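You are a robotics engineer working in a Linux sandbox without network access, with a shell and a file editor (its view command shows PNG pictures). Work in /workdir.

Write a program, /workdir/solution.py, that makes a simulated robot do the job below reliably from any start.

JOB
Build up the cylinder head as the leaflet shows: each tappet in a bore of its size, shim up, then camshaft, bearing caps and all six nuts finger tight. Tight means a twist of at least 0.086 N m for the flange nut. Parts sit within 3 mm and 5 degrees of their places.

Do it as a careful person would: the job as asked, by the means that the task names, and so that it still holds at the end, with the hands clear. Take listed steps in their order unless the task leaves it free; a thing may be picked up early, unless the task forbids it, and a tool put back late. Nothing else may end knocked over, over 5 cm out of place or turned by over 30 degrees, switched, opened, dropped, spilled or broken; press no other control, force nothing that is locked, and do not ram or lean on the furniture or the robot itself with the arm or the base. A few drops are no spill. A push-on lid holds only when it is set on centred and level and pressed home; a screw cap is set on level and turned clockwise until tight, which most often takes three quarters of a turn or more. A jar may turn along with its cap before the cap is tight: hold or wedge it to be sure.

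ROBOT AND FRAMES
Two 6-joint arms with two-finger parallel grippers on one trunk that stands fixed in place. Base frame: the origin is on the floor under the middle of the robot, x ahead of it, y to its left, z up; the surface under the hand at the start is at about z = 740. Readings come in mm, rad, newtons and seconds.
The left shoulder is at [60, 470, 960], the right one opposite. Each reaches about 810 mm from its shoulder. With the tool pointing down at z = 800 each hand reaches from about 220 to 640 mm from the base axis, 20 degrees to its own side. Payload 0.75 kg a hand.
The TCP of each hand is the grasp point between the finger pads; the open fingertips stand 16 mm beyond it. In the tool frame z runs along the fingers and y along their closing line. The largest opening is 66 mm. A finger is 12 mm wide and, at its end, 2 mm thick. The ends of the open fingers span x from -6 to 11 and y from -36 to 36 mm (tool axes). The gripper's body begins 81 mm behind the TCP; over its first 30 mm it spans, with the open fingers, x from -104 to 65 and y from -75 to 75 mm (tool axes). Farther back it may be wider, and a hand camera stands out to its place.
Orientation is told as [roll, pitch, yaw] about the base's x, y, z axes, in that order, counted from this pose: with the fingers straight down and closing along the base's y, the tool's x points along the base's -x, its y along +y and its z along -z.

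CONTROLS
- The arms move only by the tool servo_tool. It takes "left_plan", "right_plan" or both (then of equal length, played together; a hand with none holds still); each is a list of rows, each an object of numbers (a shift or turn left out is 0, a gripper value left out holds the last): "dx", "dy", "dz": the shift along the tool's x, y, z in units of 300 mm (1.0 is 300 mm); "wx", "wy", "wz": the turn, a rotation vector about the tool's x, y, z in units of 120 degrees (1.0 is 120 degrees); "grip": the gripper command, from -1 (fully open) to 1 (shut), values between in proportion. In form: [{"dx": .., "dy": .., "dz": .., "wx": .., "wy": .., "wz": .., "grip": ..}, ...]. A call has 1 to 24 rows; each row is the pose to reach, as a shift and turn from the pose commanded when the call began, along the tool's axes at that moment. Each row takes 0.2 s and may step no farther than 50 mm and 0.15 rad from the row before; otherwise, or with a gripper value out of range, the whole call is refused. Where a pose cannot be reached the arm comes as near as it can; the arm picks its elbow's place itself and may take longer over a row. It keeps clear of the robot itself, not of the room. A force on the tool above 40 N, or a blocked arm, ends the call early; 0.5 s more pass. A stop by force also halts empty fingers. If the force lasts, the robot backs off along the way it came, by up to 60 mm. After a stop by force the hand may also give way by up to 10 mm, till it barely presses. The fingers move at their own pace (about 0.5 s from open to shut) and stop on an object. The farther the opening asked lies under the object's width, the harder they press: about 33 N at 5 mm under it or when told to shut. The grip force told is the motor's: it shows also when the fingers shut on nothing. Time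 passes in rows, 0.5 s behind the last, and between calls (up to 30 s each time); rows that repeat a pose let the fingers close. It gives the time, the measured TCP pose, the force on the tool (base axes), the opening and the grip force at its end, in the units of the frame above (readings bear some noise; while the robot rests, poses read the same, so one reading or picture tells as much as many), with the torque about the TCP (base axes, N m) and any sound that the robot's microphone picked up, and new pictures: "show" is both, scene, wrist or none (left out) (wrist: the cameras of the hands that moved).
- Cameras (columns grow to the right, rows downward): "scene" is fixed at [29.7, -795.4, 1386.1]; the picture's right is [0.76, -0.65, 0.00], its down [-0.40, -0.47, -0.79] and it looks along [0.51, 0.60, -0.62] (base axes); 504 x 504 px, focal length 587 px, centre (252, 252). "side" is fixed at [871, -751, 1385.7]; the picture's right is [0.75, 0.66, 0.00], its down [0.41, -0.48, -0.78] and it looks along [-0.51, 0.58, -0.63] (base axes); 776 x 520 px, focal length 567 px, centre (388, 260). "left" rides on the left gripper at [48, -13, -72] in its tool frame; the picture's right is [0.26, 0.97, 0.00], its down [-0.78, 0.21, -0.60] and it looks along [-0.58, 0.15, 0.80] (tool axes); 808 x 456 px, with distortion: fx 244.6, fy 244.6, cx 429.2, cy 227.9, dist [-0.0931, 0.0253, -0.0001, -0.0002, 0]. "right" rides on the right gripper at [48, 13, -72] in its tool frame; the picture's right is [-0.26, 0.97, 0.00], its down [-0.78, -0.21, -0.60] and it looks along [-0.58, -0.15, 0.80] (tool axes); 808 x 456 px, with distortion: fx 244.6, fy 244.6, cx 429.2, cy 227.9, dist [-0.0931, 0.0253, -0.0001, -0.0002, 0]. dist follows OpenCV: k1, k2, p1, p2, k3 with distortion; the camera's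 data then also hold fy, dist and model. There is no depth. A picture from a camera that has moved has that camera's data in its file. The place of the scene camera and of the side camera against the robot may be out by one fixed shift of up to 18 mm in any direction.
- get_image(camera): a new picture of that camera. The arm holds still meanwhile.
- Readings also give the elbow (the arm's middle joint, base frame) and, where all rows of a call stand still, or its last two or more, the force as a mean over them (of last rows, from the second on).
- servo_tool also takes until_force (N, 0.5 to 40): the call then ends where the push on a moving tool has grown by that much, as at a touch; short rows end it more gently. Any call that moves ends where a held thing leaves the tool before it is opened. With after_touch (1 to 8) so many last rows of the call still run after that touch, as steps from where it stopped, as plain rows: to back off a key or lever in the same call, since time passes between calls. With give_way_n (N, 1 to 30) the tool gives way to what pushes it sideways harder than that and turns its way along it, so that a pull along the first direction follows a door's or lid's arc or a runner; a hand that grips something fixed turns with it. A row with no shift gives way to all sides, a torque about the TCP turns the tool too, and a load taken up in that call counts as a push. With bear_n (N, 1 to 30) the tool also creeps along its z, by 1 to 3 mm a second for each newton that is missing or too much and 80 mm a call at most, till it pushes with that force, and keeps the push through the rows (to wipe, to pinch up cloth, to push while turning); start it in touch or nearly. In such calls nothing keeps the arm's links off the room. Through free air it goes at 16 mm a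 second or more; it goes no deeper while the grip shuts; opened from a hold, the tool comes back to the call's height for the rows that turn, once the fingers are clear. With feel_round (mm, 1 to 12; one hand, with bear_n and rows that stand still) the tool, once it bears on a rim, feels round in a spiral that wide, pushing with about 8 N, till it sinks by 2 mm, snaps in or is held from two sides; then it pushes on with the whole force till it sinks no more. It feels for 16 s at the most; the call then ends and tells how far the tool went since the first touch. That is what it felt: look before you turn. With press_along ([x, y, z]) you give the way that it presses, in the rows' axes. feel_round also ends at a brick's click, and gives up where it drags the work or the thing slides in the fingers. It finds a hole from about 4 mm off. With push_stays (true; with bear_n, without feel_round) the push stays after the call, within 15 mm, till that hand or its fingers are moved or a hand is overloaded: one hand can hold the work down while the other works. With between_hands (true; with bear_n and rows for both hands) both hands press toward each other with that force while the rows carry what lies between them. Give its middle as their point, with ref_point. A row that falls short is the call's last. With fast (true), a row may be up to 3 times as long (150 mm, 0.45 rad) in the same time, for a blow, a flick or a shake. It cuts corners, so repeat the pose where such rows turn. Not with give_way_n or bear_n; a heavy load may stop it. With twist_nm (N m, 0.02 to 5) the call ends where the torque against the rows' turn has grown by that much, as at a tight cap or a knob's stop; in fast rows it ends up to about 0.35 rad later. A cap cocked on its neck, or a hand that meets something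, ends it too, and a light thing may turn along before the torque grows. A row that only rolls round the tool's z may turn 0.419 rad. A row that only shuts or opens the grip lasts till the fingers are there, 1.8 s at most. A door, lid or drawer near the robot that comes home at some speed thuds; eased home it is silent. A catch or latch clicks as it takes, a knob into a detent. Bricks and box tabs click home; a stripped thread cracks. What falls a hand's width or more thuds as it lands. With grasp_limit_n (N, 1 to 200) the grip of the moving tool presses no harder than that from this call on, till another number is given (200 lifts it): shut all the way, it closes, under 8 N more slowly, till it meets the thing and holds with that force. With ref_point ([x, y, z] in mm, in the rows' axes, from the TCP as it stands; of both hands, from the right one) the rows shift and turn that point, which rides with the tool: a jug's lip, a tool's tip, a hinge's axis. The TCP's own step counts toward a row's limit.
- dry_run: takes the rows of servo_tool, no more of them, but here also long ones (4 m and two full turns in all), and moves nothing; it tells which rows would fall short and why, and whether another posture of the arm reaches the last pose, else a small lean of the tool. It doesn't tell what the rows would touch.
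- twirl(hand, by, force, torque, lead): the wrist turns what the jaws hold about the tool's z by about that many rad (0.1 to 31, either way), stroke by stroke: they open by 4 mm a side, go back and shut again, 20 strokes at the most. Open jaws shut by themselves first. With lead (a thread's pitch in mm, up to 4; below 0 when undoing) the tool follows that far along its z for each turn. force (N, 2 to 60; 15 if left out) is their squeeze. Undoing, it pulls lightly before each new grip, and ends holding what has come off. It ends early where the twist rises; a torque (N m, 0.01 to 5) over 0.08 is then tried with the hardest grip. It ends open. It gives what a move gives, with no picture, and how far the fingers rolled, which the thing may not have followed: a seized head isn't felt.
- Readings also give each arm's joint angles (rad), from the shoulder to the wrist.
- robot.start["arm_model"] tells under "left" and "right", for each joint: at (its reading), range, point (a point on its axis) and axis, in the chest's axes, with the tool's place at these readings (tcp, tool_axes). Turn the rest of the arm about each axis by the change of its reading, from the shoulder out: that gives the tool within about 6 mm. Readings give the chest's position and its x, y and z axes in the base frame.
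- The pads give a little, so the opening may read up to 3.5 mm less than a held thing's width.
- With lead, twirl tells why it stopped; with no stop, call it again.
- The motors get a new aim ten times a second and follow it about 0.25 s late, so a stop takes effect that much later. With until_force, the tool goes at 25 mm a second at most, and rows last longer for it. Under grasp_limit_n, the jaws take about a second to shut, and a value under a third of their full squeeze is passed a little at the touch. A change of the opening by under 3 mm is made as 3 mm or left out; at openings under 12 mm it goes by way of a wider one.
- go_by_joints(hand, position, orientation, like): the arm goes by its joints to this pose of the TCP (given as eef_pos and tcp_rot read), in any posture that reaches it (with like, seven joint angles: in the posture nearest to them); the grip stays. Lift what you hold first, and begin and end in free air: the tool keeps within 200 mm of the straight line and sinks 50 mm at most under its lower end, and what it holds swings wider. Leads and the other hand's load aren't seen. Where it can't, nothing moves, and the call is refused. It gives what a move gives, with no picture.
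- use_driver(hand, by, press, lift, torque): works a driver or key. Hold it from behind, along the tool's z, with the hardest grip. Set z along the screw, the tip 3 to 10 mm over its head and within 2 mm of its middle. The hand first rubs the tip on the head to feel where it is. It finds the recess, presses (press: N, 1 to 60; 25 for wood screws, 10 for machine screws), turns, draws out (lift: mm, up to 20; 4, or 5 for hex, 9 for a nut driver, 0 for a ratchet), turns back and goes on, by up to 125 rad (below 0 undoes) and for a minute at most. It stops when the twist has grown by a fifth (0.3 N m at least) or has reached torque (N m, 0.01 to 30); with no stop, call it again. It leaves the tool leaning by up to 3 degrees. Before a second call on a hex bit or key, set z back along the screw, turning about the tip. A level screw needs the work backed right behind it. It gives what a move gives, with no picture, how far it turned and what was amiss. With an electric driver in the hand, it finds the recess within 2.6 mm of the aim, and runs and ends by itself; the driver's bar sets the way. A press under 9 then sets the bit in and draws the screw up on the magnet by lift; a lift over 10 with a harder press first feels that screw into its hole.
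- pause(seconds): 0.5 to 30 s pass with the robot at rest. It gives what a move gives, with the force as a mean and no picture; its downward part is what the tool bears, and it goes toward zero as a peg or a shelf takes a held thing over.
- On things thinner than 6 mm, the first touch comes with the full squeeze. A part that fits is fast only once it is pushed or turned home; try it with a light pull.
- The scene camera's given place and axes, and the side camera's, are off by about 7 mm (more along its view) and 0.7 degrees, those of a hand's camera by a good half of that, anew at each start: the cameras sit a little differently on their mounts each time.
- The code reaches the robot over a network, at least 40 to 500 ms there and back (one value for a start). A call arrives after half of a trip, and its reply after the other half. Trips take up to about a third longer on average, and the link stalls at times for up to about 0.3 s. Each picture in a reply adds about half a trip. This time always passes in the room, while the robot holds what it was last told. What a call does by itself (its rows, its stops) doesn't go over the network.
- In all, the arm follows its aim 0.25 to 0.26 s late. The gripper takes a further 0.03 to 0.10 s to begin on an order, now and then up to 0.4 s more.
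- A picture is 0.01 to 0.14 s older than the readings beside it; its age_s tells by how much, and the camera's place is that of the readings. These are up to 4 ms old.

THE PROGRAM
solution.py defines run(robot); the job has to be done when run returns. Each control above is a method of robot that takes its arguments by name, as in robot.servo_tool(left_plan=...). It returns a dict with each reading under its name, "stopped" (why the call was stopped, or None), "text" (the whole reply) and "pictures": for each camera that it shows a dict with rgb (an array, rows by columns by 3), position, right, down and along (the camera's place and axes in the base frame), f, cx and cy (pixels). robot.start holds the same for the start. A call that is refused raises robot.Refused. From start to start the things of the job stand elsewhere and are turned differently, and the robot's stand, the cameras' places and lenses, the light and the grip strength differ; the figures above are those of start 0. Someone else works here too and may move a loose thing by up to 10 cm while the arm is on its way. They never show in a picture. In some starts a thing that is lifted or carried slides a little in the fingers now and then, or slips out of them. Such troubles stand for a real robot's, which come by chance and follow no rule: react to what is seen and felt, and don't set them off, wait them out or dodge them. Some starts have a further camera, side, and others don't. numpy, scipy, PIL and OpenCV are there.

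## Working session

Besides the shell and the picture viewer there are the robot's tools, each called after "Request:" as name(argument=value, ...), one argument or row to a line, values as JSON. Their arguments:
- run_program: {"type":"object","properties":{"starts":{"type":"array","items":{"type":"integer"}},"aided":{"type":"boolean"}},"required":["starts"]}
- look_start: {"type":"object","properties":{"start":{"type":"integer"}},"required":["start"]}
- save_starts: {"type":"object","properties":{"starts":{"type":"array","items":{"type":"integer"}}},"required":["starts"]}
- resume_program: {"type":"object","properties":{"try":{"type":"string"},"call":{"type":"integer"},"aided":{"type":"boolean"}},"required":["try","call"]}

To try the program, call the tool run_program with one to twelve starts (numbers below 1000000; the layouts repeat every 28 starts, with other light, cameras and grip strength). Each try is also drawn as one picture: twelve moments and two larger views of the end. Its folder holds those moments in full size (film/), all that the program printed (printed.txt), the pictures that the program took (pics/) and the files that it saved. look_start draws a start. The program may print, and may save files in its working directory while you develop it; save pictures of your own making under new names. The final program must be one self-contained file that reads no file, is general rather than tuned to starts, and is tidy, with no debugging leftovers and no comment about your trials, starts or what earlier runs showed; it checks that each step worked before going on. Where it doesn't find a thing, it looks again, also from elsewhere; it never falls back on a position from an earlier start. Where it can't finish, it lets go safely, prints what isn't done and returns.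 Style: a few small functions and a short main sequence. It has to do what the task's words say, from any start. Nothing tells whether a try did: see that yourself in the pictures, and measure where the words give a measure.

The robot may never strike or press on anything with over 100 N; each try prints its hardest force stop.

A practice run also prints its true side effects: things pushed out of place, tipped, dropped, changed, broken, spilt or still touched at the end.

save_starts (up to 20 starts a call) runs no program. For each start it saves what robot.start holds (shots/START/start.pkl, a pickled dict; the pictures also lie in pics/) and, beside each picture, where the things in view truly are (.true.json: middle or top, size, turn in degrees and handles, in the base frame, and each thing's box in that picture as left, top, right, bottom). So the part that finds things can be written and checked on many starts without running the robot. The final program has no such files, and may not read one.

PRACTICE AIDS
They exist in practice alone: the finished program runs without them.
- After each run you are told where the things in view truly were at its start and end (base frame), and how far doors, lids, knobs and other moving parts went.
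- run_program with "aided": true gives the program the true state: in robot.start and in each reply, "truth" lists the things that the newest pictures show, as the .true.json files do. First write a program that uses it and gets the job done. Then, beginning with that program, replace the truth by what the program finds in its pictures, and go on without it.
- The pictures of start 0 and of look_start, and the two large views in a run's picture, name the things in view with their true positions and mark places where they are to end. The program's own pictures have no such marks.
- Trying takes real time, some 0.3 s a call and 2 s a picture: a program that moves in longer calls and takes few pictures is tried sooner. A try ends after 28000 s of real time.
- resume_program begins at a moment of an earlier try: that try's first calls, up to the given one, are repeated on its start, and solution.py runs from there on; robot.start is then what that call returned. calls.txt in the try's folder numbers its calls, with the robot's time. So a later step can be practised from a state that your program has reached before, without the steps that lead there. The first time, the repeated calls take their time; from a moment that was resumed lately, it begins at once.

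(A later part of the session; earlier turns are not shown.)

```bash
cd /workdir && cat src/6_plan.py
```

```text
# ---------------------------------------------------------------- planning

OVER_STUDS = DECK + 102


class Stop(namedtuple("Stop", "frame cost guided short tips", defaults=(0, 0, 0, False))):
    """A pose to let a part go in.

    guided: how far it has by then gone into its seat; short: how far over it the hand may begin to run out of room;
    tips: whether it will tip from there into another pose.
    """


Route = namedtuple("Route", "cost arm hold stops drags", defaults=[False])


class Scene:
    """What is known of the bench, and which ways of moving a part it leaves free."""

    def __init__(self, arms, head):
        self.arms, self.head, self.cradle, self.cradle_home = arms, head, None, None
        self.parts, self.first_places, self.snags = [], [], []
        self.bare_spots = {arm.side: [] for arm in arms}

    def things(self, without=None):
        leaflet = self.head @ shift([0, -200, BENCH - DECK]) @ turn(32 * DEG * X)
        fixtures = [(HEAD, self.head), (BEAM, np.eye(4)), (LEAFLET, leaflet)]
        fixtures += [(CRADLE.shape, self.cradle)] * (self.cradle is not None)
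        return fixtures + [(part.kind.shape, part.frame) for part in self.parts if part is not without]

    def add(self, part):
        """Notes a part; where it stood untouched is a place to put one down, and the camshaft shows its cradle's."""
        self.parts.append(part)
        if not part.doubtful:
            self.first_places.append((part.kind, part.frame))
            if part.kind is CAMSHAFT and abs(part.frame[2, 3] - PLATE - 28) < 7:
                self.cradle = self.cradle_home = upright([*part.frame[:2, 3], PLATE], heading(part.frame))

    def missing(self, kind):
        return sum(seat.kind is kind for seat in SEATS) - sum(part.kind is kind for part in self.parts)

    def top_under(self, point):
        """The height of the deck, the cradle's plate or the bench, whichever lies under this point."""
        return max((frame[2, 3] for shape, frame in self.things() if shape in (HEAD, CRADLE.shape)
                    and np.all(np.abs(carried(inverse(frame), point))[:2] < shape.high[:2])), default=BENCH)

    def settle(self, part, eye):
        """Brings a cap or nut that seems sunk in a top up to it, along the line of sight."""
        shape, ray = part.kind.shape, eye - part.middle
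        sunk = self.top_under(part.middle) + min(shape.high - shape.low) / 2 - part.middle[2]
        if part.kind in (CAP, NUT) and 0 < sunk < 18:
            part.frame = shift(sunk * ray / ray[2]) @ part.frame

    def gaps(self, spots, without, enough):
        """How far each spot lies from anything, up to what is enough."""
        gaps = np.minimum(spots[:, 2] - BENCH + 1, enough)
        for shape, frame in self.things(without):
            corners, near = carried(frame, shape.skin), np.arange(len(spots))
            for axis in (2, 1, 0):
                values = spots[near, axis]
                near = near[(values > corners[:, axis].min() - enough) & (values < corners[:, axis].max() + enough)]
            if len(near):
                gaps[near] = np.minimum(gaps[near], shape.distance(carried(inverse(frame), spots[near])))
        return gaps

    def clearance(self, tools, points, without, enough):
        """For each pose, how near these points of the tool come to anything; the hand's body gets a margin."""
        margins = np.clip(-points[:, 2] / 8 - 4, 0, 12)
        cells, cell = np.unique(20 * np.round(points / 20), axis=0, return_inverse=True)
        rough = self.gaps(carried(tools, cells).reshape(-1, 3), without, enough + 30).reshape(len(tools), -1)
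        gaps = rough[:, cell.ravel()] - length(points - cells[cell.ravel()]) - margins
        tool, point = np.nonzero(gaps < enough)
        spots = np.einsum("nij,nj->ni", tools[tool, :3, :3], points[point]) + tools[tool, :3, 3]
        gaps[tool, point] = self.gaps(spots, without, enough + 12) - margins[point]
        return np.minimum(gaps.min(1), enough)

    def leeway(self, arm, path):
        """How near the hand and its load come to anything on the way through these motor angles."""
        points = gripper_points(arm.opening, arm.opening)
        if arm.load:
            points = np.r_[points, carried(inverse(arm.grasp), arm.load.kind.shape.skin)]
        return self.clearance(np.array([arm.tool_at(motors) for motors in path]), points, arm.load, 20).min()

    def widest(self, tool, width, part, most=16):
        """How far the fingers may open round a part."""
        return next((opening for opening in np.minimum(width + np.arange(most, 7, -4), 66)
                     if self.clearance(tool[None], gripper_points(width, opening), part, 3)[0] > 1.5), width + 5)

    def effort(self, arm, tools, width, part, rise=40):
        """What it costs the arm to hold something that wide in each pose; a further move would cost 1."""
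        room = np.minimum(arm.room(tools), arm.room(raised(tools, rise)))
        steep = np.maximum(np.pi - lean(tools) - 50 * DEG, 0)
        strain = part.fallen * (np.pi - lean(tools)) ** 2 / 2
        if part.kind is CAMSHAFT:
            strain = 3 * np.maximum(arm.motors_for(tools)[:, 1] - 0.8, 0)
        for snag in self.snags:
            alike = (tools[:, :3, 1:3] * snag[:3, 1:3]).sum(1) ** 2 > 0.9
            strain += 0.4 * (length((tools[:, :3, 3] - snag[:3, 3]) / [20, 20, 70]) < 1) * alike[:, 0] * alike.sum(1)
        ease, fits = np.zeros(len(tools)), (room > 0) & (steep < 25 * DEG)
        if fits.any():
            gap = self.clearance(tools[fits], gripper_points(width, width + 5), part, 2.8)
            ease[fits] = np.minimum(room[fits] / 0.15, (gap - 0.3) / 2.5)
        return np.where(ease > 0, 3 * (1 - ease) ** 2 + np.maximum(0.6 - room, 0) / 3 + steep + strain, np.inf)

    def efforts(self, arm, part, hold, stops):
        """The effort of a hold on the part at each of these stops, for each of the part's spins."""
        frames = np.array([raised(stop.frame, stop.short) for stop in stops])
        tools = frames[:, None] @ part.kind.spins @ hold.tool
        skews, costs = np.abs(tools[..., 2, 1]) * part.fallen, np.full(tools.shape[:2], np.inf)
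        level = skews < [[0.6 if stop.frame is part.frame else 0.02] for stop in stops]
        if level.any():
            costs[level] = self.effort(arm, tools[level], hold.width, part) + skews[level]
        return costs

    def jammed(self, part, seat):
        """Whether a tappet or cap that is not down has at least entered its guide."""
        offset = carried(inverse(self.head @ seat.frame), part.frame[:3, 3])
        return part.kind not in (CAMSHAFT, NUT) and length(offset[:2]) < 3 and offset[2] < part.kind.entry - 2

    def bedded(self, part):
        """Whether this is the camshaft and it lies in its saddles, however it is rolled."""
        offset = carried(inverse(self.head), part.frame[:3, 3]) - SADDLE_TOP * Z
        return part.kind is CAMSHAFT and bool(np.all(np.abs(offset) < [2.5, 5, 9]))

    def heaves(self, arm, part, hold, stops):
        """What it costs on the way to each stop if the shoulder is too weak to rise with the camshaft."""
        if not hold.weight or self.bedded(part):
            return np.zeros(len(stops))
        motors = arm.motors_for(np.array([part.frame] + [stop.frame for stop in stops]) @ hold.tool)
        weak = arm.torques(motors[0], hold.weight)[1] > SHOULDER_LIFTS - 0.2
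        return weak * (0.5 + 60 * np.maximum(motors[0, 1] - motors[1:, 1], 0))

    def home(self, part, seat):
        """Of the poses in which a part may sit in this seat, the nearest to its own."""
        homes = [self.head @ seat.frame @ way @ spin for way in seat.turns for spin in part.kind.spins]
        return min(homes, key=lambda home: apart(home, part.frame)[0])

    def goals(self, seat, cramped):
        """The stops at which a part may be let go at its seat; where it is cramped, also rolled or leaning."""
        frame, guided = raised(self.head @ seat.frame, seat.kind.aim), seat.kind.entry - seat.kind.aim
        shorts = [0] if seat.kind is NUT else [0, 2.5]
        ways = [(way, lean(way) + short / 6, short) for way in seat.turns for short in shorts]
        if cramped and seat.kind is CAMSHAFT:
            ways += [(way @ turn(roll * DEG * X), lean(way) + 0.8 + 1.5 * bool(roll) + abs(roll) / 25, 5)
                     for way in seat.turns for roll in range(-60, 60, 10)]
        elif cramped and seat.kind in (LARGE, SMALL):
            ways += [(upright(3 * Z, way * DEG) @ turn(tilt * DEG * Y), 0.6 + tilt ** 2 / 50, 1)
                     for tilt in (3, 6, 9) for way in range(30, 151, 30)]
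        return [Stop(frame @ way, cost, guided - way[2, 3], short) for way, cost, short in ways]

    def free(self, spots, part):
        """Those of the spots that no other loose part is near."""
        others = [other.middle for other in self.parts if other is not part and not other.seat]
        return [spot for spot in spots if all(length(spot - other) > 40 for other in others)]

    def relay_spots(self, part):
        """Where a small part can be stood: in its tray, on the deck, and on the cradle or where that has left."""
        spots = [frame[:3, 3] for kind, frame in self.first_places if kind is part.kind]
        if part.kind is not CAP:
            spots += [carried(self.head, [along, side, 0]) for along in (-126, -46, 46, 126) for side in (-33, 33)]
        if part.kind in (CAP, NUT) and self.cradle_home is not None:
            stand = raised(self.cradle_home, BENCH + 2 - PLATE) if self.cradle is None else self.cradle
            spots += [carried(stand, along * X) for along in (-46, -23, 0)]
        return nearest(self.free(spots, part), part.middle)

    def landings(self, part):
        """Spots, each with a cost, where a small part can be taken again however it comes to lie."""
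        trays = self.free([frame[:3, 3] for kind, frame in self.first_places if kind is not CAMSHAFT], part)
        landings = [(spot, 3) for spot in self.relay_spots(part)[:1] if part.kind in (LARGE, SMALL)]
        for arm in self.arms:
            landings += [(spot, 0) for spot in self.free(self.bare_spots[arm.side], part)]
            landings += [(spot, 0.3) for spot in nearest(trays, arm.handiest)[:1]]
        return landings

    def relays(self, part):
        """Poses in which a part can be put down, to be taken again in another way."""
        if part.kind is CAMSHAFT:
            return [frame if self.cradle is None else raised(self.cradle, 28)
                    for kind, frame in self.first_places if kind is CAMSHAFT]
        yaws = np.radians(range(0, 360 // len(part.kind.spins), 10))
        return [upright(spot, yaw) for spot in self.relay_spots(part) for yaw in yaws]

    def rightings(self, part):
        """The stops at which a fallen part stands again or tips onto its foot, and those on the way there."""
        shape = part.kind.shape
        ways = [(raised(turn(20 * DEG * axis), half / 3), True) for axis, half in zip((Y, X), shape.high)]
        ways += [(lying.frame, False) for lying in part.kind.rests[2:]]
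        ways = [(shift(carried(way, shape.middle) * [-1, -1, 0]) @ way, tips) for way, tips in ways]
        return [Stop(upright(spot, yaw * DEG) @ way, cost if tips else np.inf, tips=tips)
                for spot, cost in self.landings(part) for yaw in range(0, 360, 20) for way, tips in ways]

    def dumps(self, arm):
        """The stops at which a hand can put down a small part, however it holds it."""
        stops = []
        for (spot, cost), tilt in itertools.product(self.landings(arm.load), (0, 25 * DEG)):
            frame = pointing(arm.bearing(spot), tilt) @ inverse(arm.hold.tool)
            skin = carried(frame, arm.load.kind.shape.skin)
            frame = shift(spot - [*skin.mean(0)[:2], skin[:, 2].min()]) @ frame
            stops += [Stop(raised(frame, height), cost + 8 + height, tips=True) for height in (0, 4, 12, 25)]
        return stops * (arm.load.kind is not CAMSHAFT)

    def route(self, part, stops):
        """The cheapest way over these stops: its cost, its first arm and hold, and what it costs from each stop on."""
        holds = part.kind.holds * (not part.fallen) + part.kind.rolls * (part.fallen or self.bedded(part))
        takes = list(itertools.product(self.arms, holds))
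        efforts = np.array([self.efforts(arm, part, hold, [Stop(part.frame), *stops]).min(1) for arm, hold in takes])
        costs = finals = np.array([stop.cost for stop in stops], float)
        for _ in range(5):
            totals = efforts + (efforts[:, 1:] + costs).min(1, keepdims=True) + [[hold.cost + 1] for _, hold in takes]
            costs = np.where(finals < np.inf, finals, totals[:, 1:].min(0))
        stops = [stop._replace(cost=cost) for stop, cost in zip(stops, costs)]
        firsts = [effort[0] + hold.cost + 1 + (effort[1:] + costs + self.heaves(arm, part, hold, stops)).min()
                  for effort, (arm, hold) in zip(efforts, takes)]
        return Route(min(firsts), *takes[np.argmin(firsts)], stops)

    def rescue(self, part):
        """The easiest way to get hold of a part that lies awkwardly, so as to put it down elsewhere."""
        flips = UPRIGHT, raised(OVER, part.kind.shape.high[2])
        holds = part.kind.rolls + [hold._replace(tool=flip @ hold.tool) for hold in part.kind.holds for flip in flips]
        return min((Route(self.efforts(arm, part, hold, [Stop(part.frame)]).min() + hold.cost, arm, hold, [])
                    for arm in self.arms for hold in holds), key=lambda route: route.cost)

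    def slides(self, part):
        """The poses into which the camshaft can be dragged without meeting anything or leaving its top."""
        axis, frames = carried(part.frame, np.arange(-130, 171, 5)[:, None] * X), []
        least, top = self.gaps(axis, part, 18).min() - 2, self.top_under(part.middle)
        for way, far in itertools.product(spins(2 if top == PLATE else 8) @ part.frame[:, 0], (18, 40)):
            step = far * unit(way[:3] * [1, 1, 0])
            swept = np.concatenate([axis + share * step for share in (0.25, 0.5, 0.75, 1)])
            now, then = np.abs(carried(inverse(self.head), [part.middle, part.middle + step])[:, 1])
            level = self.top_under(part.middle + step) == top
            if level and then < max(now + 5, 200) and self.gaps(swept, part, 18).min() > least:
                frames.append(shift(step) @ part.frame)
        return frames

    def plan_drag(self, part, goals):
        """The easiest way to drag the camshaft by any lobe to where it can be lifted by the balanced one."""
        stops = self.route(part, goals + [Stop(frame, np.inf) for frame in self.slides(part)]).stops[len(goals):]
        routes = []
        for arm, hold in itertools.product(self.arms, part.kind.rolls * bool(stops)):
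            first, *efforts = self.efforts(arm, part, hold, [Stop(part.frame), *stops])[:, 0]
            costs = first + hold.cost + 2 + np.add(efforts, [stop.cost for stop in stops])
            routes.append(Route(costs.min(), arm, hold, [stops[costs.argmin()]], True))
        return sorted(routes, key=lambda route: route.cost)[:1]

    def plan_shared(self, part, seat):
        """The holds by which both hands share the camshaft's weight, and its stop; None unless both reach it."""
        if part.kind is not CAMSHAFT or self.bedded(part) or part.frame[1, 0] < 0.9:
            return None
        stop, total, chosen = min(self.goals(seat, False), key=lambda stop: apart(stop.frame, part.frame)[0]), 0, []
        up, over = (raised(frame, OVER_STUDS - frame[2, 3]) for frame in (part.frame, stop.frame))
        way = between(part.frame, up, 8) + between(up, over, 8)
        for arm, holds in zip(self.arms, END_HOLDS):
            costs = [self.efforts(arm, part, hold, [Stop(part.frame), stop]).sum() + hold.cost
                     + self.heaves(arm, part, hold, [stop])[0] if arm.room(way @ hold.tool, WRIST).min() > 0.05
                     else np.inf for hold in holds]
            total, chosen = total + min(costs), [*chosen, holds[np.argmin(costs)]]
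        trace("PLAN camshaft SHARED", part.frame[:3, 3], total, [tilt_of(hold) for hold in chosen]) #D
        return (chosen, stop) if total < 12 else None

    def plan(self, part, seat, thorough=False):
        """The route straight to the seat if that is easy, or else the best by way of relays.

        Where the light cradle leaves no room round the camshaft, the fingers may push it aside.
        """
        self.settle(part, part.middle + Z)
        route = self.route(part, self.rightings(part) if part.fallen else self.goals(seat, False))
        if not part.fallen and (thorough or route.cost > 2.2):
            relays = [Stop(frame, np.inf) for frame in self.relays(part) if thorough or part.kind is not CAMSHAFT]
            route = self.route(part, self.goals(seat, True) + relays)
        if route.cost == np.inf and part.kind is not CAMSHAFT:
            route = self.rescue(part)._replace(stops=route.stops)
        elif route.cost > 9 and part.kind is CAMSHAFT and not (thorough or self.bedded(part)):
            route = min([route, *self.plan_drag(part, self.goals(seat, True))], key=lambda route: route.cost)
            if route.cost == np.inf and self.cradle is not None:
                self.cradle = None
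                return self.plan(part, seat)
        trace("PLAN", part.kind.name, part.frame[:3, 3], route.arm.side, float(route.cost), "tilt", tilt_of(route.hold), "FALLEN" * part.fallen, "DRAG %s" % (route.stops[0].frame - part.frame)[:3, 3] if route.drags else "") #D
        return route

    def choose_stop(self, arm, part, hold, stops):
        """Of these stops and their spins, the best for an arm that holds the part so."""
        costs = self.efforts(arm, part, hold, stops) + [[stop.cost] for stop in stops]
        costs += self.heaves(arm, part, hold, stops)[:, None]
        if costs.min() == np.inf:
            raise Trouble(f"no room for the hand with the {part.kind.name}")
        index, spin = np.unravel_index(costs.argmin(), costs.shape)
        return stops[index]._replace(frame=stops[index].frame @ part.kind.spins[spin])

    def plan_touch(self, part):
        """The arm, and its pose with the shut fingers just over the high side of a part."""
        top = carried(part.frame, part.kind.shape.high[2] * Z + 7 * unit(part.frame[2, :3] * [1, 1, 0]))
        tools = np.concatenate([shift(top) @ spins(36) @ hold.tool for hold in pinches(0, 0)])
        costs = np.array([self.effort(arm, tools, 0, part) - lean(tools) for arm in self.arms])
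        if costs.min() == np.inf:
            raise Trouble(f"the {part.kind.name} is out of reach")
        return self.arms[costs.min(1).argmin()], tools[costs.min(0).argmin()]

    def plan_strokes(self, nut):
        """The arm, the hold and the azimuth at which a clockwise sixth of a turn begins."""
        choices, frames = [], shift((self.head @ nut.seat.frame)[:3, 3]) @ spins(72)
        for arm, hold in itertools.product(self.arms, pinches(18, 4.2, SIXTH / 2, step=2.5)):
            tools = frames @ hold.tool
            efforts = [self.effort(arm, raised(tools, height), hold.width, nut, 0) for height in (0, NUT.aim)]
            costs = hold.cost + np.max([np.roll(efforts, back, 1) for back in range(13)], axis=(0, 1))
            choices.append((costs.min(), arm, hold, costs.argmin() * 5 * DEG))
        cost, *choice = min(choices, key=lambda choice: choice[0])
        trace("strokes cost", float(cost)) #D
        if cost == np.inf:
            raise Trouble("no room to turn the nut")
        return choice
```

```bash
cd /workdir && sed -n 285,308p src/7_job.py; cat src/4_arm.py
```

```text
    def check_load(self, by_head=False):
        """Two hands have to agree how far along the camshaft is; a part that has slid in one hand needs a new plan."""
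        places = [self.find_load(arm, by_head) for arm in self.holders]
        trace("PLACES", *places) if places[1:] else None #D
        for arm, place in zip(self.holders, places):
            arm.drift = shift((place - np.mean(places, 0)) * Y) @ arm.drift
            if not places[1:] and np.any(apart(arm.hold.tool @ shift(PAD), arm.grasp @ shift(PAD)) > [7 * DEG, 4]):
                arm.hold = arm.hold._replace(tool=arm.grasp)
                raise Surprise(f"the {arm.load.kind.name} has slid in the fingers")

    def inspect(self, arm, part, home):
        """Finds a part that was let go; gives how far over its home it sits, or infinity if it is not in line."""
        view = self.look(arm)
        self.find_drift(arm, view)
        match = refind(view, part.kind.shape, [part.frame, arm.drift @ home], part.spread(SEATED), part.rollings)
        ray, aside = unit(match.frame[:3, 3] - view.camera[:3, 3]), (arm.drift @ home - match.frame)[:2, 3]
        depth = np.clip(ray[:2] @ aside / (ray[:2] @ ray[:2] + 0.15), -4, 4) * (part.kind is NUT)
        part.frame = inverse(arm.drift) @ shift(depth * ray) @ match.frame
        error = to_six(inverse(home) @ part.frame)
        trace("inspect", match[:2], error * [57, 57, 57, 1, 1, 1], versus(part)) #D
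        keep("inspect", view, arm, self, part=part, match=match) #D
        if match.share < 0.3:
            self.forget(part)

# ---------------------------------------------------------------- arms

UPPER_ARM, FOREARM, HAND, PAD = np.array([59.55, 0.0, 300.0]), 300.0, 199.8, np.array([3.0, 0.0, 13.0])
EASY_REACH, FULL_REACH = 585.0, 600.0
JOINT_AXES, WRIST = (Z, Y, Y, Z, Y, Z), slice(3, 6)
LOWEST = np.array([-2.9, -1.7, 0.42, -2.9, 0.25, -2.9])
HIGHEST = np.array([2.9, 1.21, 3.0, 2.9, 2.1, 2.9])
ARM_WEIGHTS, SHOULDER_LIFTS = np.array([8.5, 8.0, 3.9]), 12.2
GIVE, FRICTION = np.array([[0, 3.46, 1.75, 13, 6, 0], [2.7, 13.3, 6.7, 2.5, 3.2, 4]]) / 1000
OFFSET_SPREAD = np.array([1.5, 0.6, 0.8, 3.0, 1.5, 2.5]) * DEG

Move = namedtuple("Move", "arm steps")


def links(shoulder, angles):
    """The frames of the six joints, and last that of the tool."""
    frames = [shift(shoulder)]
    for angle, axis, arm in zip(angles, JOINT_AXES, (0, 0, UPPER_ARM, 0, FOREARM * Z, 0)):
        frames.append(frames[-1] @ shift(arm) @ turn(angle * axis))
    return frames[1:] + [frames[-1] @ shift(HAND * Z)]


def joint_rates(shoulder, angles, point):
    """How the tool turns and how its point shifts with each joint."""
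    frames = links(shoulder, angles)
    axes = np.array([frame[:3, :3] @ axis for frame, axis in zip(frames, JOINT_AXES)])
    return np.c_[axes, np.cross(axes, [point - frame[:3, 3] for frame in frames[:6]])].T


def joint_angles(shoulder, tool):
    """The joint angles for one tool pose or many; the elbow comes out straight where it is out of reach."""
    wrist = tool[..., :3, 3] - HAND * tool[..., :3, 2] - shoulder
    upper, crank = length(UPPER_ARM), np.arctan2(UPPER_ARM[0], UPPER_ARM[2])
    bend = np.arccos(np.clip((length(wrist) ** 2 - upper ** 2 - FOREARM ** 2) / (2 * upper * FOREARM), -1, 1))
    waist = np.arctan2(wrist[..., 1], wrist[..., 0])
    lift = (np.arctan2(length(wrist[..., :2]), wrist[..., 2])
            - np.arctan2(FOREARM * np.sin(bend), upper + FOREARM * np.cos(bend)) - crank)
    forearm = Rotation.from_euler("ZY", np.stack([waist, lift + bend + crank], -1))
    rest = forearm.inv().as_matrix() @ tool[..., :3, :3]
    return np.stack([waist, lift, bend + crank, np.arctan2(rest[..., 1, 2], rest[..., 0, 2]), lean(rest),
                     np.arctan2(rest[..., 2, 1], -rest[..., 2, 0])], -1)


def camera_pose(picture):
    axes = np.transpose([picture["right"], picture["down"], picture["along"]])
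    return pose(Rotation.from_matrix(axes).as_matrix(), picture["position"])


def play(*moves):
    """Plays a move of one arm, or of both side by side: a row for each commanded pose and its opening."""
    count = max(len(move.steps) for move in moves)
    for first in range(0, count, 24):
        plans = {arm: (steps + steps[-1:] * count)[first:min(first + 24, count)] for arm, steps in moves}
        reply = moves[0].arm.order("servo_tool", **{arm.side + "_plan": arm.rows(plans[arm]) for arm in plans})
        for arm, steps in plans.items():
            arm.read(reply, steps[-1][0])
            trace("send", arm.side, len(steps), "at", arm.tool[:3, 3].round(1), "e", ((joint_angles(arm.shoulder, arm.command) - arm.motors) * 1000).round(), "q", (arm.motors * 1000).round(), "w", arm.opening, "F", reply[arm.side + "_wrist_force"], reply["stopped"] or "", level=2) #D
        if reply["stopped"]:
            raise Trouble(reply["stopped"])


def steer(*motions):
    """Plays the moves that one arm or both come up with, until neither has another."""
    for moves in itertools.zip_longest(*motions):
        play(*filter(None, moves))


def slide(tools, pace=6.0):
    """Moves one hand or both straight to these poses, so many mm a row; where one has to swerve, both do."""
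    count = 1 + int(np.max([apart(arm.tool, tool) * [200, 1] for arm, tool in tools.items()]) / pace)
    lines = np.array([between(arm.tool, tool, count) for arm, tool in tools.items()])
    for arm, line in zip(tools, lines):
        path = arm.spared(arm.motors_for(np.array([arm.drawn_in(tool) for tool in line])))
        lines[..., 3] += [arm.tool_at(motors)[:, 3] for motors in path] - line[..., 3]
    play(*(arm.move(arm.motors_for(line)) for arm, line in zip(tools, lines)))


class Arm:
    """One arm. Its poses are true ones: the readings, corrected by the joints' learnt offsets.

    Its drift is the small motion from where the head is known to be to where its camera last had it.
    """

    def __init__(self, robot, side):
        self.robot, self.side = robot, side
        self.way = 1 if side == "left" else -1
        self.shoulder = np.array([60.0, 470.0 * self.way, 960.0])
        self.offsets, self.weight, self.drift = np.zeros(6), 0.0, np.eye(4)
        self.other = self.load = self.hold = self.grasp = None
        self.handiest = np.array([400, 400 * self.way, BENCH + 2])
        self.parking = shift([330, 430 * self.way, 1030]) @ pointing(0, 20 * DEG)
        self.read(robot.start, None)
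        self.command, self.astray = self.reading, False
        self.mount = inverse(self.reading) @ camera_pose(robot.start["pictures"][side])

    def read(self, reply, command):
        """Notes the readings after this command; a stop leaves the arm astray, commanded to about where it is."""
        rotation = Rotation.from_euler("xyz", reply[self.side + "_tcp_rot"]).as_matrix()
        self.reading = pose(rotation, reply[self.side + "_eef_pos"]) @ DOWN
        self.motors, self.command = joint_angles(self.shoulder, self.reading), command
        self.opening, self.force = reply[self.side + "_grip_width"], length(reply[self.side + "_wrist_force"])
        self.reply = reply #D
        if reply.get("stopped"):
            self.command, self.astray = self.reading, True
        if self.load:
            self.load.frame = self.tool @ inverse(self.grasp)

    def order(self, control, **arguments):
        try:
            reply = getattr(self.robot, control)(**arguments)
        except self.robot.Refused as refusal:
            raise Trouble(refusal) from None
        if self.other.weight:
            self.other.read(reply, self.other.command)
        return reply

    @property
    def tool(self):
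        return self.tool_at(self.motors)

    def tool_at(self, motors):
        return links(self.shoulder, motors + self.offsets)[-1]

    @property
    def foot(self):
        """The point, in the tool's frame, by which the load is steered: on its long axis, under the pads."""
        return carried(inverse(self.grasp), carried(self.hold.tool, PAD) * X)

    def aim(self, frame, height):
        """The pose in which the hand holds its load that far over this pose."""
        return raised(self.drift @ frame @ self.grasp, height)

    def motors_for(self, tool):
        return joint_angles(self.shoulder, tool) - self.offsets

    def room(self, tool, joints=slice(6)):
        """How far these joints stay from their limits in this pose; below zero it is out of reach."""
        motors = self.motors_for(tool)
        return np.minimum(motors - LOWEST, HIGHEST - motors)[..., joints].min(-1)

    def drawn_in(self, tool, reach=FULL_REACH):
        """The pose, brought as much nearer to the shoulder as the wrist needs to be within that reach."""
        wrist = tool[:3, 3] - HAND * tool[:3, 2] - self.shoulder
        excess = length(wrist[:2]) - np.sqrt(reach ** 2 - wrist[2] ** 2)
        return shift(-max(excess, 0) * unit(wrist * [1, 1, 0])) @ tool

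    def torques(self, motors, burden):
        """The N m that the weights at elbow, wrist and hand, and this burden in it, put on the joints."""
        frames, torques = links(self.shoulder, motors), np.zeros(6)
        for index, weight in zip((2, 4, 6), ARM_WEIGHTS + [0, 0, burden]):
            torques[:index] -= weight * joint_rates(self.shoulder, motors, frames[index][:3, 3])[5, :index] / 1000
        return torques

    def leads(self, motors):
        """By how much the joints' commands have to lead them: to bear arm and load, and to overcome friction."""
        sag = -GIVE * self.torques(motors, self.weight)
        return sag, FRICTION + 0.303 * np.abs(sag)

    def spared(self, path):
        """The path as the arm can go it: where the shoulder is too weak to rise, the elbow lifts the hand outward."""
        result = [self.motors]
        for motors in path:
            if motors[1] < result[-1][1] and self.torques(motors, self.weight)[1] > SHOULDER_LIFTS:
                *_, wrist, tool = links(self.shoulder, motors)
                forearm = (wrist - links(self.shoulder, [motors[0], *result[-1][1:]])[2])[:3, 3]
                outward = np.sqrt(FOREARM ** 2 - forearm[2] ** 2) - length(forearm[:2])
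                motors = joint_angles(self.shoulder, shift(outward * unit(forearm * [1, 1, 0])) @ tool)
            result.append(motors)
        return np.array(result[1:])

    def paced(self, commands, openings=None):
        """The move through these commanded poses, with more steps where one is too long for a row."""
        steps = []
        for last, command, opening in zip([self.command, *commands], commands, openings or itertools.repeat(None)):
            count = 1 + int(max(apart(last, command) / [0.145, 48]))
            steps += [(frame, opening) for frame in between(last, command, count)]
        return Move(self, steps)

    def rows(self, steps):
        rows = []
        for frame, opening in steps:
            step = to_six(inverse(self.command) @ frame) / np.repeat([120 * DEG, 300], 3)
            rows.append(dict(zip(("wx", "wy", "wz", "dx", "dy", "dz"), step.tolist())))
            if opening is not None:
                rows[-1]["grip"] = float(np.clip(1 - opening / 33, -1, 1))
        return rows

    def move(self, path, openings=None):
        """The move through these motor angles; each command leads its joint by what gravity and friction take."""
        if np.any(path < LOWEST - 0.4) or np.any(path > HIGHEST + 0.4):
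            raise Trouble("the way is out of reach")
        path = np.clip(self.spared(path), LOWEST - 0.08, HIGHEST + [0.08, 0, 0.08, 0.08, 0.08, 0.08])
        commands, way = [], 0
        for motors, step in zip(path, np.diff([self.motors, *path], axis=0)):
            way = np.clip(step / 0.001, -1, 1) if step.any() else way
            sag, friction = self.leads(motors)
            commands.append(links(self.shoulder, motors + sag + way * friction)[-1])
        return self.paced(commands, openings)

    def follow(self, path, openings=None):
        play(self.move(path, openings))

    def arc(self, start, end):
        """The motor angles on the way from one pose to another when all joints turn evenly."""
        start, end = self.motors_for(start), self.motors_for(end)
        count = 1 + int(max(np.abs(end - start) / [0.07, 0.02 if self.weight else 0.07, 0.1, 0.12, 0.12, 0.13]))
        return np.linspace(start, end, count + 1)[1:]

    def swing(self, tool):
        self.follow(self.arc(self.tool, tool))

    def slide(self, tool, pace=6.0):
        slide({self: tool}, pace)

    def jump(self, tool):
        """Goes to a pose by the robot's own means, after which the commanded pose is known."""
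        motors, = self.spared([self.motors_for(tool)])
        target = links(self.shoulder, motors + self.leads(motors)[0])[-1]
        angles = Rotation.from_matrix((target @ DOWN)[:3, :3]).as_euler("xyz")
        like = np.insert(motors * np.where([1, 0, 0, 1, 0, 1], -self.way, 1), 2, 0)
        reply = self.order("go_by_joints", hand=self.side, position=target[:3, 3].tolist(),
                           orientation=angles.tolist(), like=like.tolist())
        self.astray = False
        self.read(reply, target)

    def grip(self, opening, rows=1):
        play(self.paced([self.command] * rows, [opening] * rows))

    def let_go(self, opening):
        """Stops pressing and bearing, then opens the fingers."""
        self.load, self.weight = None, 0.0
        self.follow(np.array([self.motors] * 4), [None, None, opening, opening])

    @property
    def strain(self):
        """By how much the joints trail their commands beyond what gravity and friction explain."""
        sag, friction = self.leads(self.motors)
        lag = joint_angles(self.shoulder, self.command) - self.motors - sag
        return lag - np.clip(lag, -friction, friction)

    def miss(self, tool, point):
        """How the tool has to turn, and how a point of it has to shift, to get to this pose."""
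        return np.r_[to_six(tool @ inverse(self.tool))[:3], carried(tool, point) - carried(self.tool, point)]

    def nudge(self, miss, point):
        """The move that makes up a small miss; the turn counts for little, so the sticky shoulder need not rise."""
        weights = np.repeat([40, 1], 3)
        rates = weights[:, None] * joint_rates(self.shoulder, self.motors + self.offsets, carried(self.tool, point))
        for _ in range(2):
            step = np.linalg.solve(rates.T @ rates + 35 ** 2 * np.eye(6), rates.T @ (weights * miss))
            rates[:, 1] *= step[1] > 0
        sag, friction = self.leads(self.motors)
        friction += np.maximum(self.strain * np.sign(step), 0) / [2, 1, 2, 2, 2, 2]
        motors = self.motors + step + sag + np.clip(step / 0.0005, -1, 1) * friction
        return self.paced([links(self.shoulder, motors)[-1]] * 2)

    def centring(self, tool, point, within):
        """The moves that bring a point of the tool to where it lies in this pose, or over it."""
        for _ in range(5):
            miss = self.miss(tool, point)
            trace("centre", -miss[3:], level=1) #D
            if length(miss[3:5]) < within and miss[5] < 1.5:
                break
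            yield self.nudge(np.r_[np.clip(miss[:5], -9, 9), np.clip(miss[5], -2, 5)], point)

    def lowering(self, tool, point, guided=0.0):
        """The moves that lower the tool to this pose or till it rests; they hardly steer once a guide takes over."""
        for _ in range(15 + int(guided)):
            miss = self.miss(tool, point)
            trace("lower", -miss[3:], "strain", self.strain[1] * 1000, level=1) #D
            height, inside = -miss[5], guided + miss[5] > min(3.5, 0.45 * guided)
            if height < 0.8 or self.strain[1] > 0.013 + 0.0015 * self.weight or self.force > 25:
                break
            step = min(height, 2 if guided and not inside else 5)
            yield self.nudge(np.r_[np.clip(miss[:5], -2, 2) * (not inside or length(miss[3:5]) > 3), -step], point)

    def stroke(self, nut, hold, start, end):
        """The motor angles while the hand turns clockwise about a nut, from one angle to another."""
        angles = np.linspace(start, end, 2 + int(abs(end - start) / 0.135))[1:]
        return self.motors_for(np.array([nut @ turn(-angle * Z) @ hold for angle in angles]))

    def ratchet(self, nut, hold, feeling):
        """Opens, goes back, shuts and turns a nut by a sixth; when feeling, tells whether it stayed put."""
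        back = [*self.stroke(nut, hold, SIXTH, SIXTH)] * 2 + [*self.stroke(nut, hold, SIXTH, 0)]
        ahead = back[-1:] * 2 + ([] if feeling else [*self.stroke(nut, hold, 0, SIXTH)])
        self.follow(np.array(back + ahead), [None, 24] + [None] * (len(back) - 1) + [0] + [None] * len(ahead))
        narrowest = self.opening
        for start in np.arange(3 * feeling) * SIXTH / 3:
            self.follow(self.stroke(nut, hold, start, start + SIXTH / 3))
            narrowest = min(narrowest, self.opening)
            trace("fine", self.opening, self.reply[self.side + "_moment"], level=1) #D
            if self.opening > narrowest + 0.7:
                return True
        return False

    def bearing(self, point):
        return np.arctan2(*(point - self.shoulder)[1::-1])

    def vantage(self, target, distance, tilt=25 * DEG, swerve=0.0, spin=0.0):
        """A pose that shows the target from that far, or from as near as the arm reaches."""
        for lower in np.arange(0, 1, 0.05):
            tool = pointing(self.bearing(target) + swerve, tilt - lower) @ turn(spin * Z)
            tool = shift(target - carried(tool, self.mount[:3, 3] + distance * unit(Z - 0.3 * X))) @ tool
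            tool = self.drawn_in(tool, EASY_REACH)
            if self.room(tool) > 0.05:
                return tool
        raise Trouble("no place to look from")

    def view(self):
        picture = self.robot.get_image(camera=self.side)["pictures"][self.side]
        return View(picture, self.tool @ self.mount, [(finger_shape(self.opening), self.tool)])

    def find_mount(self):
        """Learns how the camera sits on the hand from the outlines of the fingers."""
        sights = []
        for opening in (30, 66):
            self.grip(opening, 2)
            view = self.view()
            view.camera, view.blinds = self.mount, []
            sights.append((view, finger_shape(self.opening)))
        match = best(fit(sights, shift(offset), [0.01, 0.01, 0.01, 4, 4, 4], (16, 8, 4, 2, 2))
                     for offset in 4 * np.r_[np.eye(3), -np.eye(3)])
        trace("mount", self.side, to_six(match.frame), match[:2]) #D
        self.mount = inverse(match.frame) @ self.mount


class Gauge:
    """Finds the head's place and the offsets of both arms' joints from all sights of the head."""

    def __init__(self, arms, head):
        self.arms, self.head, self.sights = arms, head, []

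    def add(self, arm, seen):
        self.sights.append((arm, arm.motors, inverse(arm.tool) @ seen))
        for _ in range(3 if len(self.sights) < 12 else 1):
            self.refine()

    def refine(self):
        stiffness = 1 / np.r_[OFFSET_SPREAD, OFFSET_SPREAD, 1, 300, 300, 3] ** 2
        matrix = np.diag(stiffness)
        pull = -stiffness * np.r_[self.arms[0].offsets, self.arms[1].offsets, 0, 0, 0, self.head[2, 3] - DECK]
        for arm, motors, seen in self.sights:
            tool = arm.tool_at(motors)
            point, error = tool[:3, 3], self.head @ inverse(tool @ seen)
            miss = np.r_[to_six(error)[:3], carried(error, point) - point]
            rates, first = np.zeros((6, 16)), 6 * self.arms.index(arm)
            rates[:, first:first + 6] = joint_rates(arm.shoulder, motors + arm.offsets, point)
            rates[:, 12] = -np.r_[Z, np.cross(Z, point - self.head[:3, 3])]
            rates[3:, 13:] = -np.eye(3)
            weights = 1 / (np.repeat([0.15 * DEG, 0.5], 3) * max(1, length(seen[:3, 3]) / 150)) ** 2
            if len(self.sights) > 8:
                weights /= 1 + miss ** 2 @ weights / 30
            matrix += rates.T * weights @ rates
            pull += rates.T * weights @ miss
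        step = np.linalg.solve(matrix, pull)
        for arm, change in zip(self.arms, (step[:6], step[6:12])):
            arm.offsets = arm.offsets + change
        self.head = upright(self.head[:3, 3] + step[13:], heading(self.head) + step[12])
```

```bash
cd /workdir && cat src/5_parts.py; cat dev/q2.py; cat dev/go.sh; cat dev/y2.py dev/y14.py dev/y15.py; cat dev/ed.py; cat dev/build.py
```

```text
# ---------------------------------------------------------------- parts

BALANCED_LOBE, CAMSHAFT_WEIGHT = LOBES[3], 13.0
UPRIGHT, ON_SIDE, ON_END, OVER = np.eye(4), turn(90 * DEG * Y), turn(90 * DEG * X), turn(180 * DEG * X)

Hold = namedtuple("Hold", "tool width cost weight", defaults=[0.0])
Rest = namedtuple("Rest", "frame yaws step")
Seat = namedtuple("Seat", "kind frame turns", defaults=[spins(1)])


class Kind(namedtuple("Kind", "name shape spins holds rolls rests faint entry aim leeway", defaults=[[]] * 6)):
    """A sort of part.

    spins: the turns that leave it as it is; holds: the ways to take it; rolls: more, to turn it over or to drag it;
    rests: the ways it can lie, the usual one first; faint: the grade that other things reach in its place.
    The rest are heights over its seat: where it enters its guide, where it is to be let go, and by how much
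    it may fall short of that.
    """


class Part:
    """A part; one that was found after a loss is doubtful until the fingers have closed on it."""

    def __init__(self, kind, frame, doubtful=False):
        self.kind, self.frame, self.doubtful = kind, frame, doubtful
        self.seat, self.moves, self.rolled = None, 0, False

    @property
    def middle(self):
        return carried(self.frame, self.kind.shape.middle)

    @property
    def fallen(self):
        return self.rolled or self.kind is not CAMSHAFT and bool(lean(self.frame) > 35 * DEG)

    @property
    def rollings(self):
        """The poses into which it may have rolled, if it is the camshaft."""
        return [self.frame @ turn(roll * DEG * X) for roll in range(20, 360, 20) if self.kind is CAMSHAFT]

    def spread(self, usual):
        return LOOSE if self.kind is CAMSHAFT else FALLEN if usual is STANDING and lean(self.frame) > 4 * DEG else usual


def pinches(width, lowest, azimuth=0.0, middle=0.0, cost=0.0, step=5):
    """Holds from above at all tilts, with the fingertips that far over the part's foot."""
    holds = []
    for tilt in np.arange(-40, 71, step):
        tool = shift(middle) @ pointing(azimuth, tilt * DEG) @ shift(-PAD)
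        tool = raised(tool, lowest - carried(tool, [[7.8, 0, FINGERTIP], [-1.5, 0, FINGERTIP]])[:, 2].min())
        holds.append(Hold(tool, width, cost + abs(tilt) / 200 + max(abs(tilt) - 20, 0) / 50))
    return holds


def rolls(width, point, closing, cost=0.0):
    """Holds on a point of a part from all round a closing line, which is the y of that pose."""
    return [Hold(shift(point) @ closing @ pointing(0, tilt * DEG) @ shift(-PAD), width, cost)
            for tilt in range(0, 360, 10)]


def lobe_holds(along, nose, tilts, share=0.0):
    """Holds on a lobe that bear this share of the camshaft; with its nose slanting away from the hand it would slip."""
    holds = []
    for roll, azimuth, tilt in itertools.product(range(-180, 180, 10), (0, np.pi), tilts):
        askew = (roll - nose - 90) * DEG
        ahead, behind = np.maximum(np.array([16.3, -16.3]) * np.cos(askew) + 7, 16.4)
        depth = np.clip(16.3 * np.sin(askew) + 2, 3.5, 7)
        lobe = shift(along * X) @ turn(roll * DEG * X) @ shift([0, (ahead - behind) / 2, -depth])
        if not 0.4 < np.sin(askew) < 0.7:
            holds.append(Hold(lobe @ pointing(azimuth, tilt * DEG) @ shift(-PAD), ahead + behind,
                              abs(tilt) / 75 + abs(np.sin(2 * askew)) / 2.5, share * CAMSHAFT_WEIGHT))
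    return holds


def rest(height, turned, yaws, step):
    """The part turned so and lifted till it just lies on a top; it is sought at these yaws, in steps of so many mm."""
    return Rest(shift(height * Z) @ turned, np.radians(yaws), step)


def tappet(name, radius):
    holds = pinches(2 * radius, 16) + pinches(2 * radius, 21, cost=0.6)
    rests = [rest(0, UPRIGHT, [0], 3), rest(27, OVER, [0], 3), rest(radius, ON_SIDE, range(0, 360, 12), 3)]
    return Kind(name, tappet_shape(radius), spins(72), holds,
                rolls(2 * radius, 13.5 * Z, UPRIGHT) + rolls(27, 13.5 * Z, ON_END)[:1], rests, 4, BORE_DEPTH, 8, 3.5)


LARGE, SMALL = tappet("large tappet", 16.5), tappet("small tappet", 14)
CAMSHAFT = Kind("camshaft", camshaft_shape(), spins(1), lobe_holds(*BALANCED_LOBE, range(-35, 36, 5), 1),
                [Hold(backed(hold.tool, 2), hold.width, hold.cost + 1)
                 for lobe in LOBES for hold in lobe_holds(*lobe, np.linspace(-35, 35, 5))],
                [rest(height, UPRIGHT, range(0, 180, 4), 6) for height in (38, 21)], -np.inf, 14, 1.5, 10)
END_HOLDS = [[hold for hold in lobe_holds(*lobe, range(-most, most + 1, 5), share) if hold.tool[0, 2] * lobe[0] < -30]
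             for lobe, most, share in ((LOBES[-1], 30, 0.6), (LOBES[0], 45, 0.4))]
CAP = Kind("bearing cap", cap_shape(), spins(2),
           sum((pinches(15.8, 10, np.pi / 2, -back * Y, back / 100) for back in (0, 12, 24)), []),
           rolls(62, 10 * Z, UPRIGHT, 0.3) + rolls(15.8, [0, 20, 10], turn(90 * DEG * Z)),
           [rest(0, UPRIGHT, range(0, 180, 12), 3.5), rest(20, OVER, range(0, 180, 12), 3.5),
            rest(7.9, ON_SIDE, range(0, 360, 12), 3.5), rest(31.85, ON_END, range(0, 180, 15), 3.5)], 15, 32.4, 2, 26)
NUT = Kind("flange nut", nut_shape(), spins(6), pinches(13, 3.8, SIXTH / 2),
           rolls(13, 7 * Z, turn(SIXTH / 2 * Z)) + rolls(14, 7 * Z, UPRIGHT) + rolls(12, 6 * Z, ON_END)[:6],
           [rest(0, UPRIGHT, [0, 20, 40], 2), rest(12, OVER, [0], 2)]
           + [rest(7.2, ON_SIDE @ spin, range(0, 360, 20), 2.5) for spin in spins(24)[:4]], 4.5, 12.4, 7, 3.7)
KINDS = LARGE, SMALL, CAMSHAFT, CAP, NUT
CRADLE = Kind("cradle", cradle_shape(), spins(1), pinches(55, -7, 0, -23 * X) + pinches(55, -7, np.pi, -23 * X))

SEATS = ([Seat(LARGE, shift([saddle + BORE_SIDE, 0, -BORE_DEPTH])) for saddle in SADDLES]
         + [Seat(SMALL, shift([saddle - BORE_SIDE, 0, -BORE_DEPTH])) for saddle in SADDLES]
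         + [Seat(CAMSHAFT, shift(SADDLE_TOP * Z), [turn(roll * DEG * X) for roll in (0, 120, -120)])]
         + [Seat(CAP, shift([saddle, 0, SADDLE_TOP])) for saddle in SADDLES]
         + [Seat(NUT, shift([saddle, way * STUD_SIDE, SADDLE_TOP + 20]), spins(36)[:6])
            for way in (-1, 1) for saddle in SADDLES])
from p1 import *
import core
LOG=[]
def fake(*moves):
    for arm,path in moves: arm.motors=path[-1]
    LOG.append([m[1] for m in moves])
core.play=fake
FA.move=lambda arm,path,o=None:(arm,arm.spared(path))
for s in range(28):
    S=scene(s);part=next(p for p in S.parts if p.kind is CAMSHAFT);seat=SEATS[6];t0=time.time()
    S.parts=[p for p in S.parts if p.kind not in(LARGE,SMALL)]+[Part(x.kind,S.head@x.frame) for x in SEATS[:6]]
    r=S.plan_shared(part,seat);t1=time.time()-t0
    if not r: print(s,'none');continue
    holds,stop=r;o=''
    for arm,h in zip(S.arms,holds):
        arm.weight=h.weight
        arm.motors=arm.motors_for(part.frame@h.tool);o+=' | tq %.1f tilt %d roll %d'%(arm.torques(arm.motors,h.weight)[1],np.degrees(np.arcsin(h.tool[0,2])),np.degrees(np.arctan2(-h.tool[1,2],-h.tool[2,2])))
    LOG.clear();T={a:raised(stop.frame@h.tool,37) for a,h in zip(S.arms,holds)}
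    hoist(T)
    paths=[np.concatenate([l[k] for l in LOG]) for k in (0,1)]
    d=[length((S.arms[0].tool_at(a)-S.arms[1].tool_at(b))[:3,3]) for a,b in zip(*paths)]
    gap=S.clearance(np.array([S.arms[0].tool_at(m)@inverse(holds[0].tool) for m in paths[0][6:]]),CAMSHAFT.shape.skin,part,20).min()
    print(s,o,'d %.1f'%np.ptp(d),'gap %.0f'%gap,'room',[np.minimum(p-LOWEST,HIGHEST-p).min(0)[1:].round(2) for p in paths],'%.1fs'%t1,flush=True)
cd /workdir; cat dev/lab.py dev/$1 > tmp/exp.py; python3 dev/build.py dev tmp/exp.py; python3 -m py_compile solution.py && echo built
_STATE.update(most=18,last=1900)
_STATE.update(most=5,last=330)
def run(robot):
    robot=Spy(robot);job=Job(robot);job.calibrate()
    job.search(CAMSHAFT,4)
    job.scene.parts=[p for p in job.scene.parts if p.kind not in(LARGE,SMALL)]
    for seat in SEATS[:6]:
        p=Part(seat.kind,job.scene.head@seat.frame);p.seat=seat;job.scene.parts.append(p)
    save(job,'seat5')
    try:
        job.persist(4,job.fill,SEATS[6]);save(job,'seat6');job.return_cradle()
    except (Trouble,SystemExit) as t: trace('FAILED',t)
    trace('END')
def install_slip(robot, rows, sides):
    rng=np.random.default_rng(int(robot.start['pictures']['scene']['rgb'].sum()))
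    left=[int(rng.choice(rows))]; who=sides[int(rng.integers(len(sides)))]
    plain=globals()['play']
    def hooked(*moves):
        if any(m.arm.weight for m in moves) and left[0]>0:
            n=len(moves[0].steps)
            if n>=left[0]:
                plain(*(Move(m.arm,m.steps[:left[0]]) for m in moves));left[0]=0
                losers=[m.arm for m in moves if m.arm.side in who] or [moves[0].arm]
                trace('DROP',[a.side for a in losers],losers[0].load.frame[:3,3])
                plain(*(a.paced([a.command]*2,[60]*2) for a in losers))
                plain(*(a.paced([a.command],[0]) for a in losers))
                trace('DROPPED',[a.opening for a in losers])
                plain(*(m.arm.paced([m.arm.reading]) for m in moves))
                for m in moves: m.arm.astray=True;m.arm.command=m.arm.reading
                raise Trouble('the camshaft was DROPPED')
            left[0]-=n
        plain(*moves)
    globals()['play']=hooked
_STATE.update(most=9,last=400)
def run(robot):
    install_slip(robot,[6,10,14,18,22,26,30,34,38,42,46,50],[('left',),('right',)])
    robot=Spy(robot);job=Job(robot);job.calibrate()
    for kind in (CAMSHAFT,CAP,NUT): job.search(kind,4)
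    job.scene.parts=[p for p in job.scene.parts if p.kind not in(LARGE,SMALL)]
    for seat in SEATS[:6]:
        p=Part(seat.kind,job.scene.head@seat.frame);p.seat=seat;job.scene.parts.append(p)
    save(job,'seat5')
    try:
        job.persist(9,job.fill,SEATS[6]);save(job,'seat6');job.return_cradle()
    except (Trouble,SystemExit) as t: trace('FAILED',t)
    trace('END')
def sub(f,a,b):
    import glob
    f=glob.glob('/workdir/src/%s_*.py'%f)[0] if isinstance(f,int) else f
    s=open(f).read(); assert s.count(a)==1,(f,s.count(a),a); open(f,'w').write(s.replace(a,b))
def cut(f,start,end,b):
    import glob
    f=glob.glob('/workdir/src/%s_*.py'%f)[0] if isinstance(f,int) else f
    s=open(f).read(); assert s.count(start)==1,(f,s.count(start),start); i=s.index(start); j=s.index(end,i+1) if end else len(s); open(f,'w').write(s[:i]+b+s[j:])
import sys,glob,re
# build.py final | dev [experiment.py]
mode=sys.argv[1]
src=''.join(open(f).read() for f in sorted(glob.glob('/workdir/src/[0-9]*.py')))
if mode=='final':
    src=''.join(l for l in src.splitlines(True) if not l.rstrip().endswith('#D'))
    src=re.sub(r'\n{4,}','\n\n\n',src).rstrip()+'\n'
    open('/workdir/solution.py','w').write(src)
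else:
    src+='\n'+open('/workdir/dev/dbg.py').read()
    open('/workdir/dev/core.py','w').write(src)
    if len(sys.argv)>2: open('/workdir/solution.py','w').write(src+'\n'+open(sys.argv[2]).read())
```

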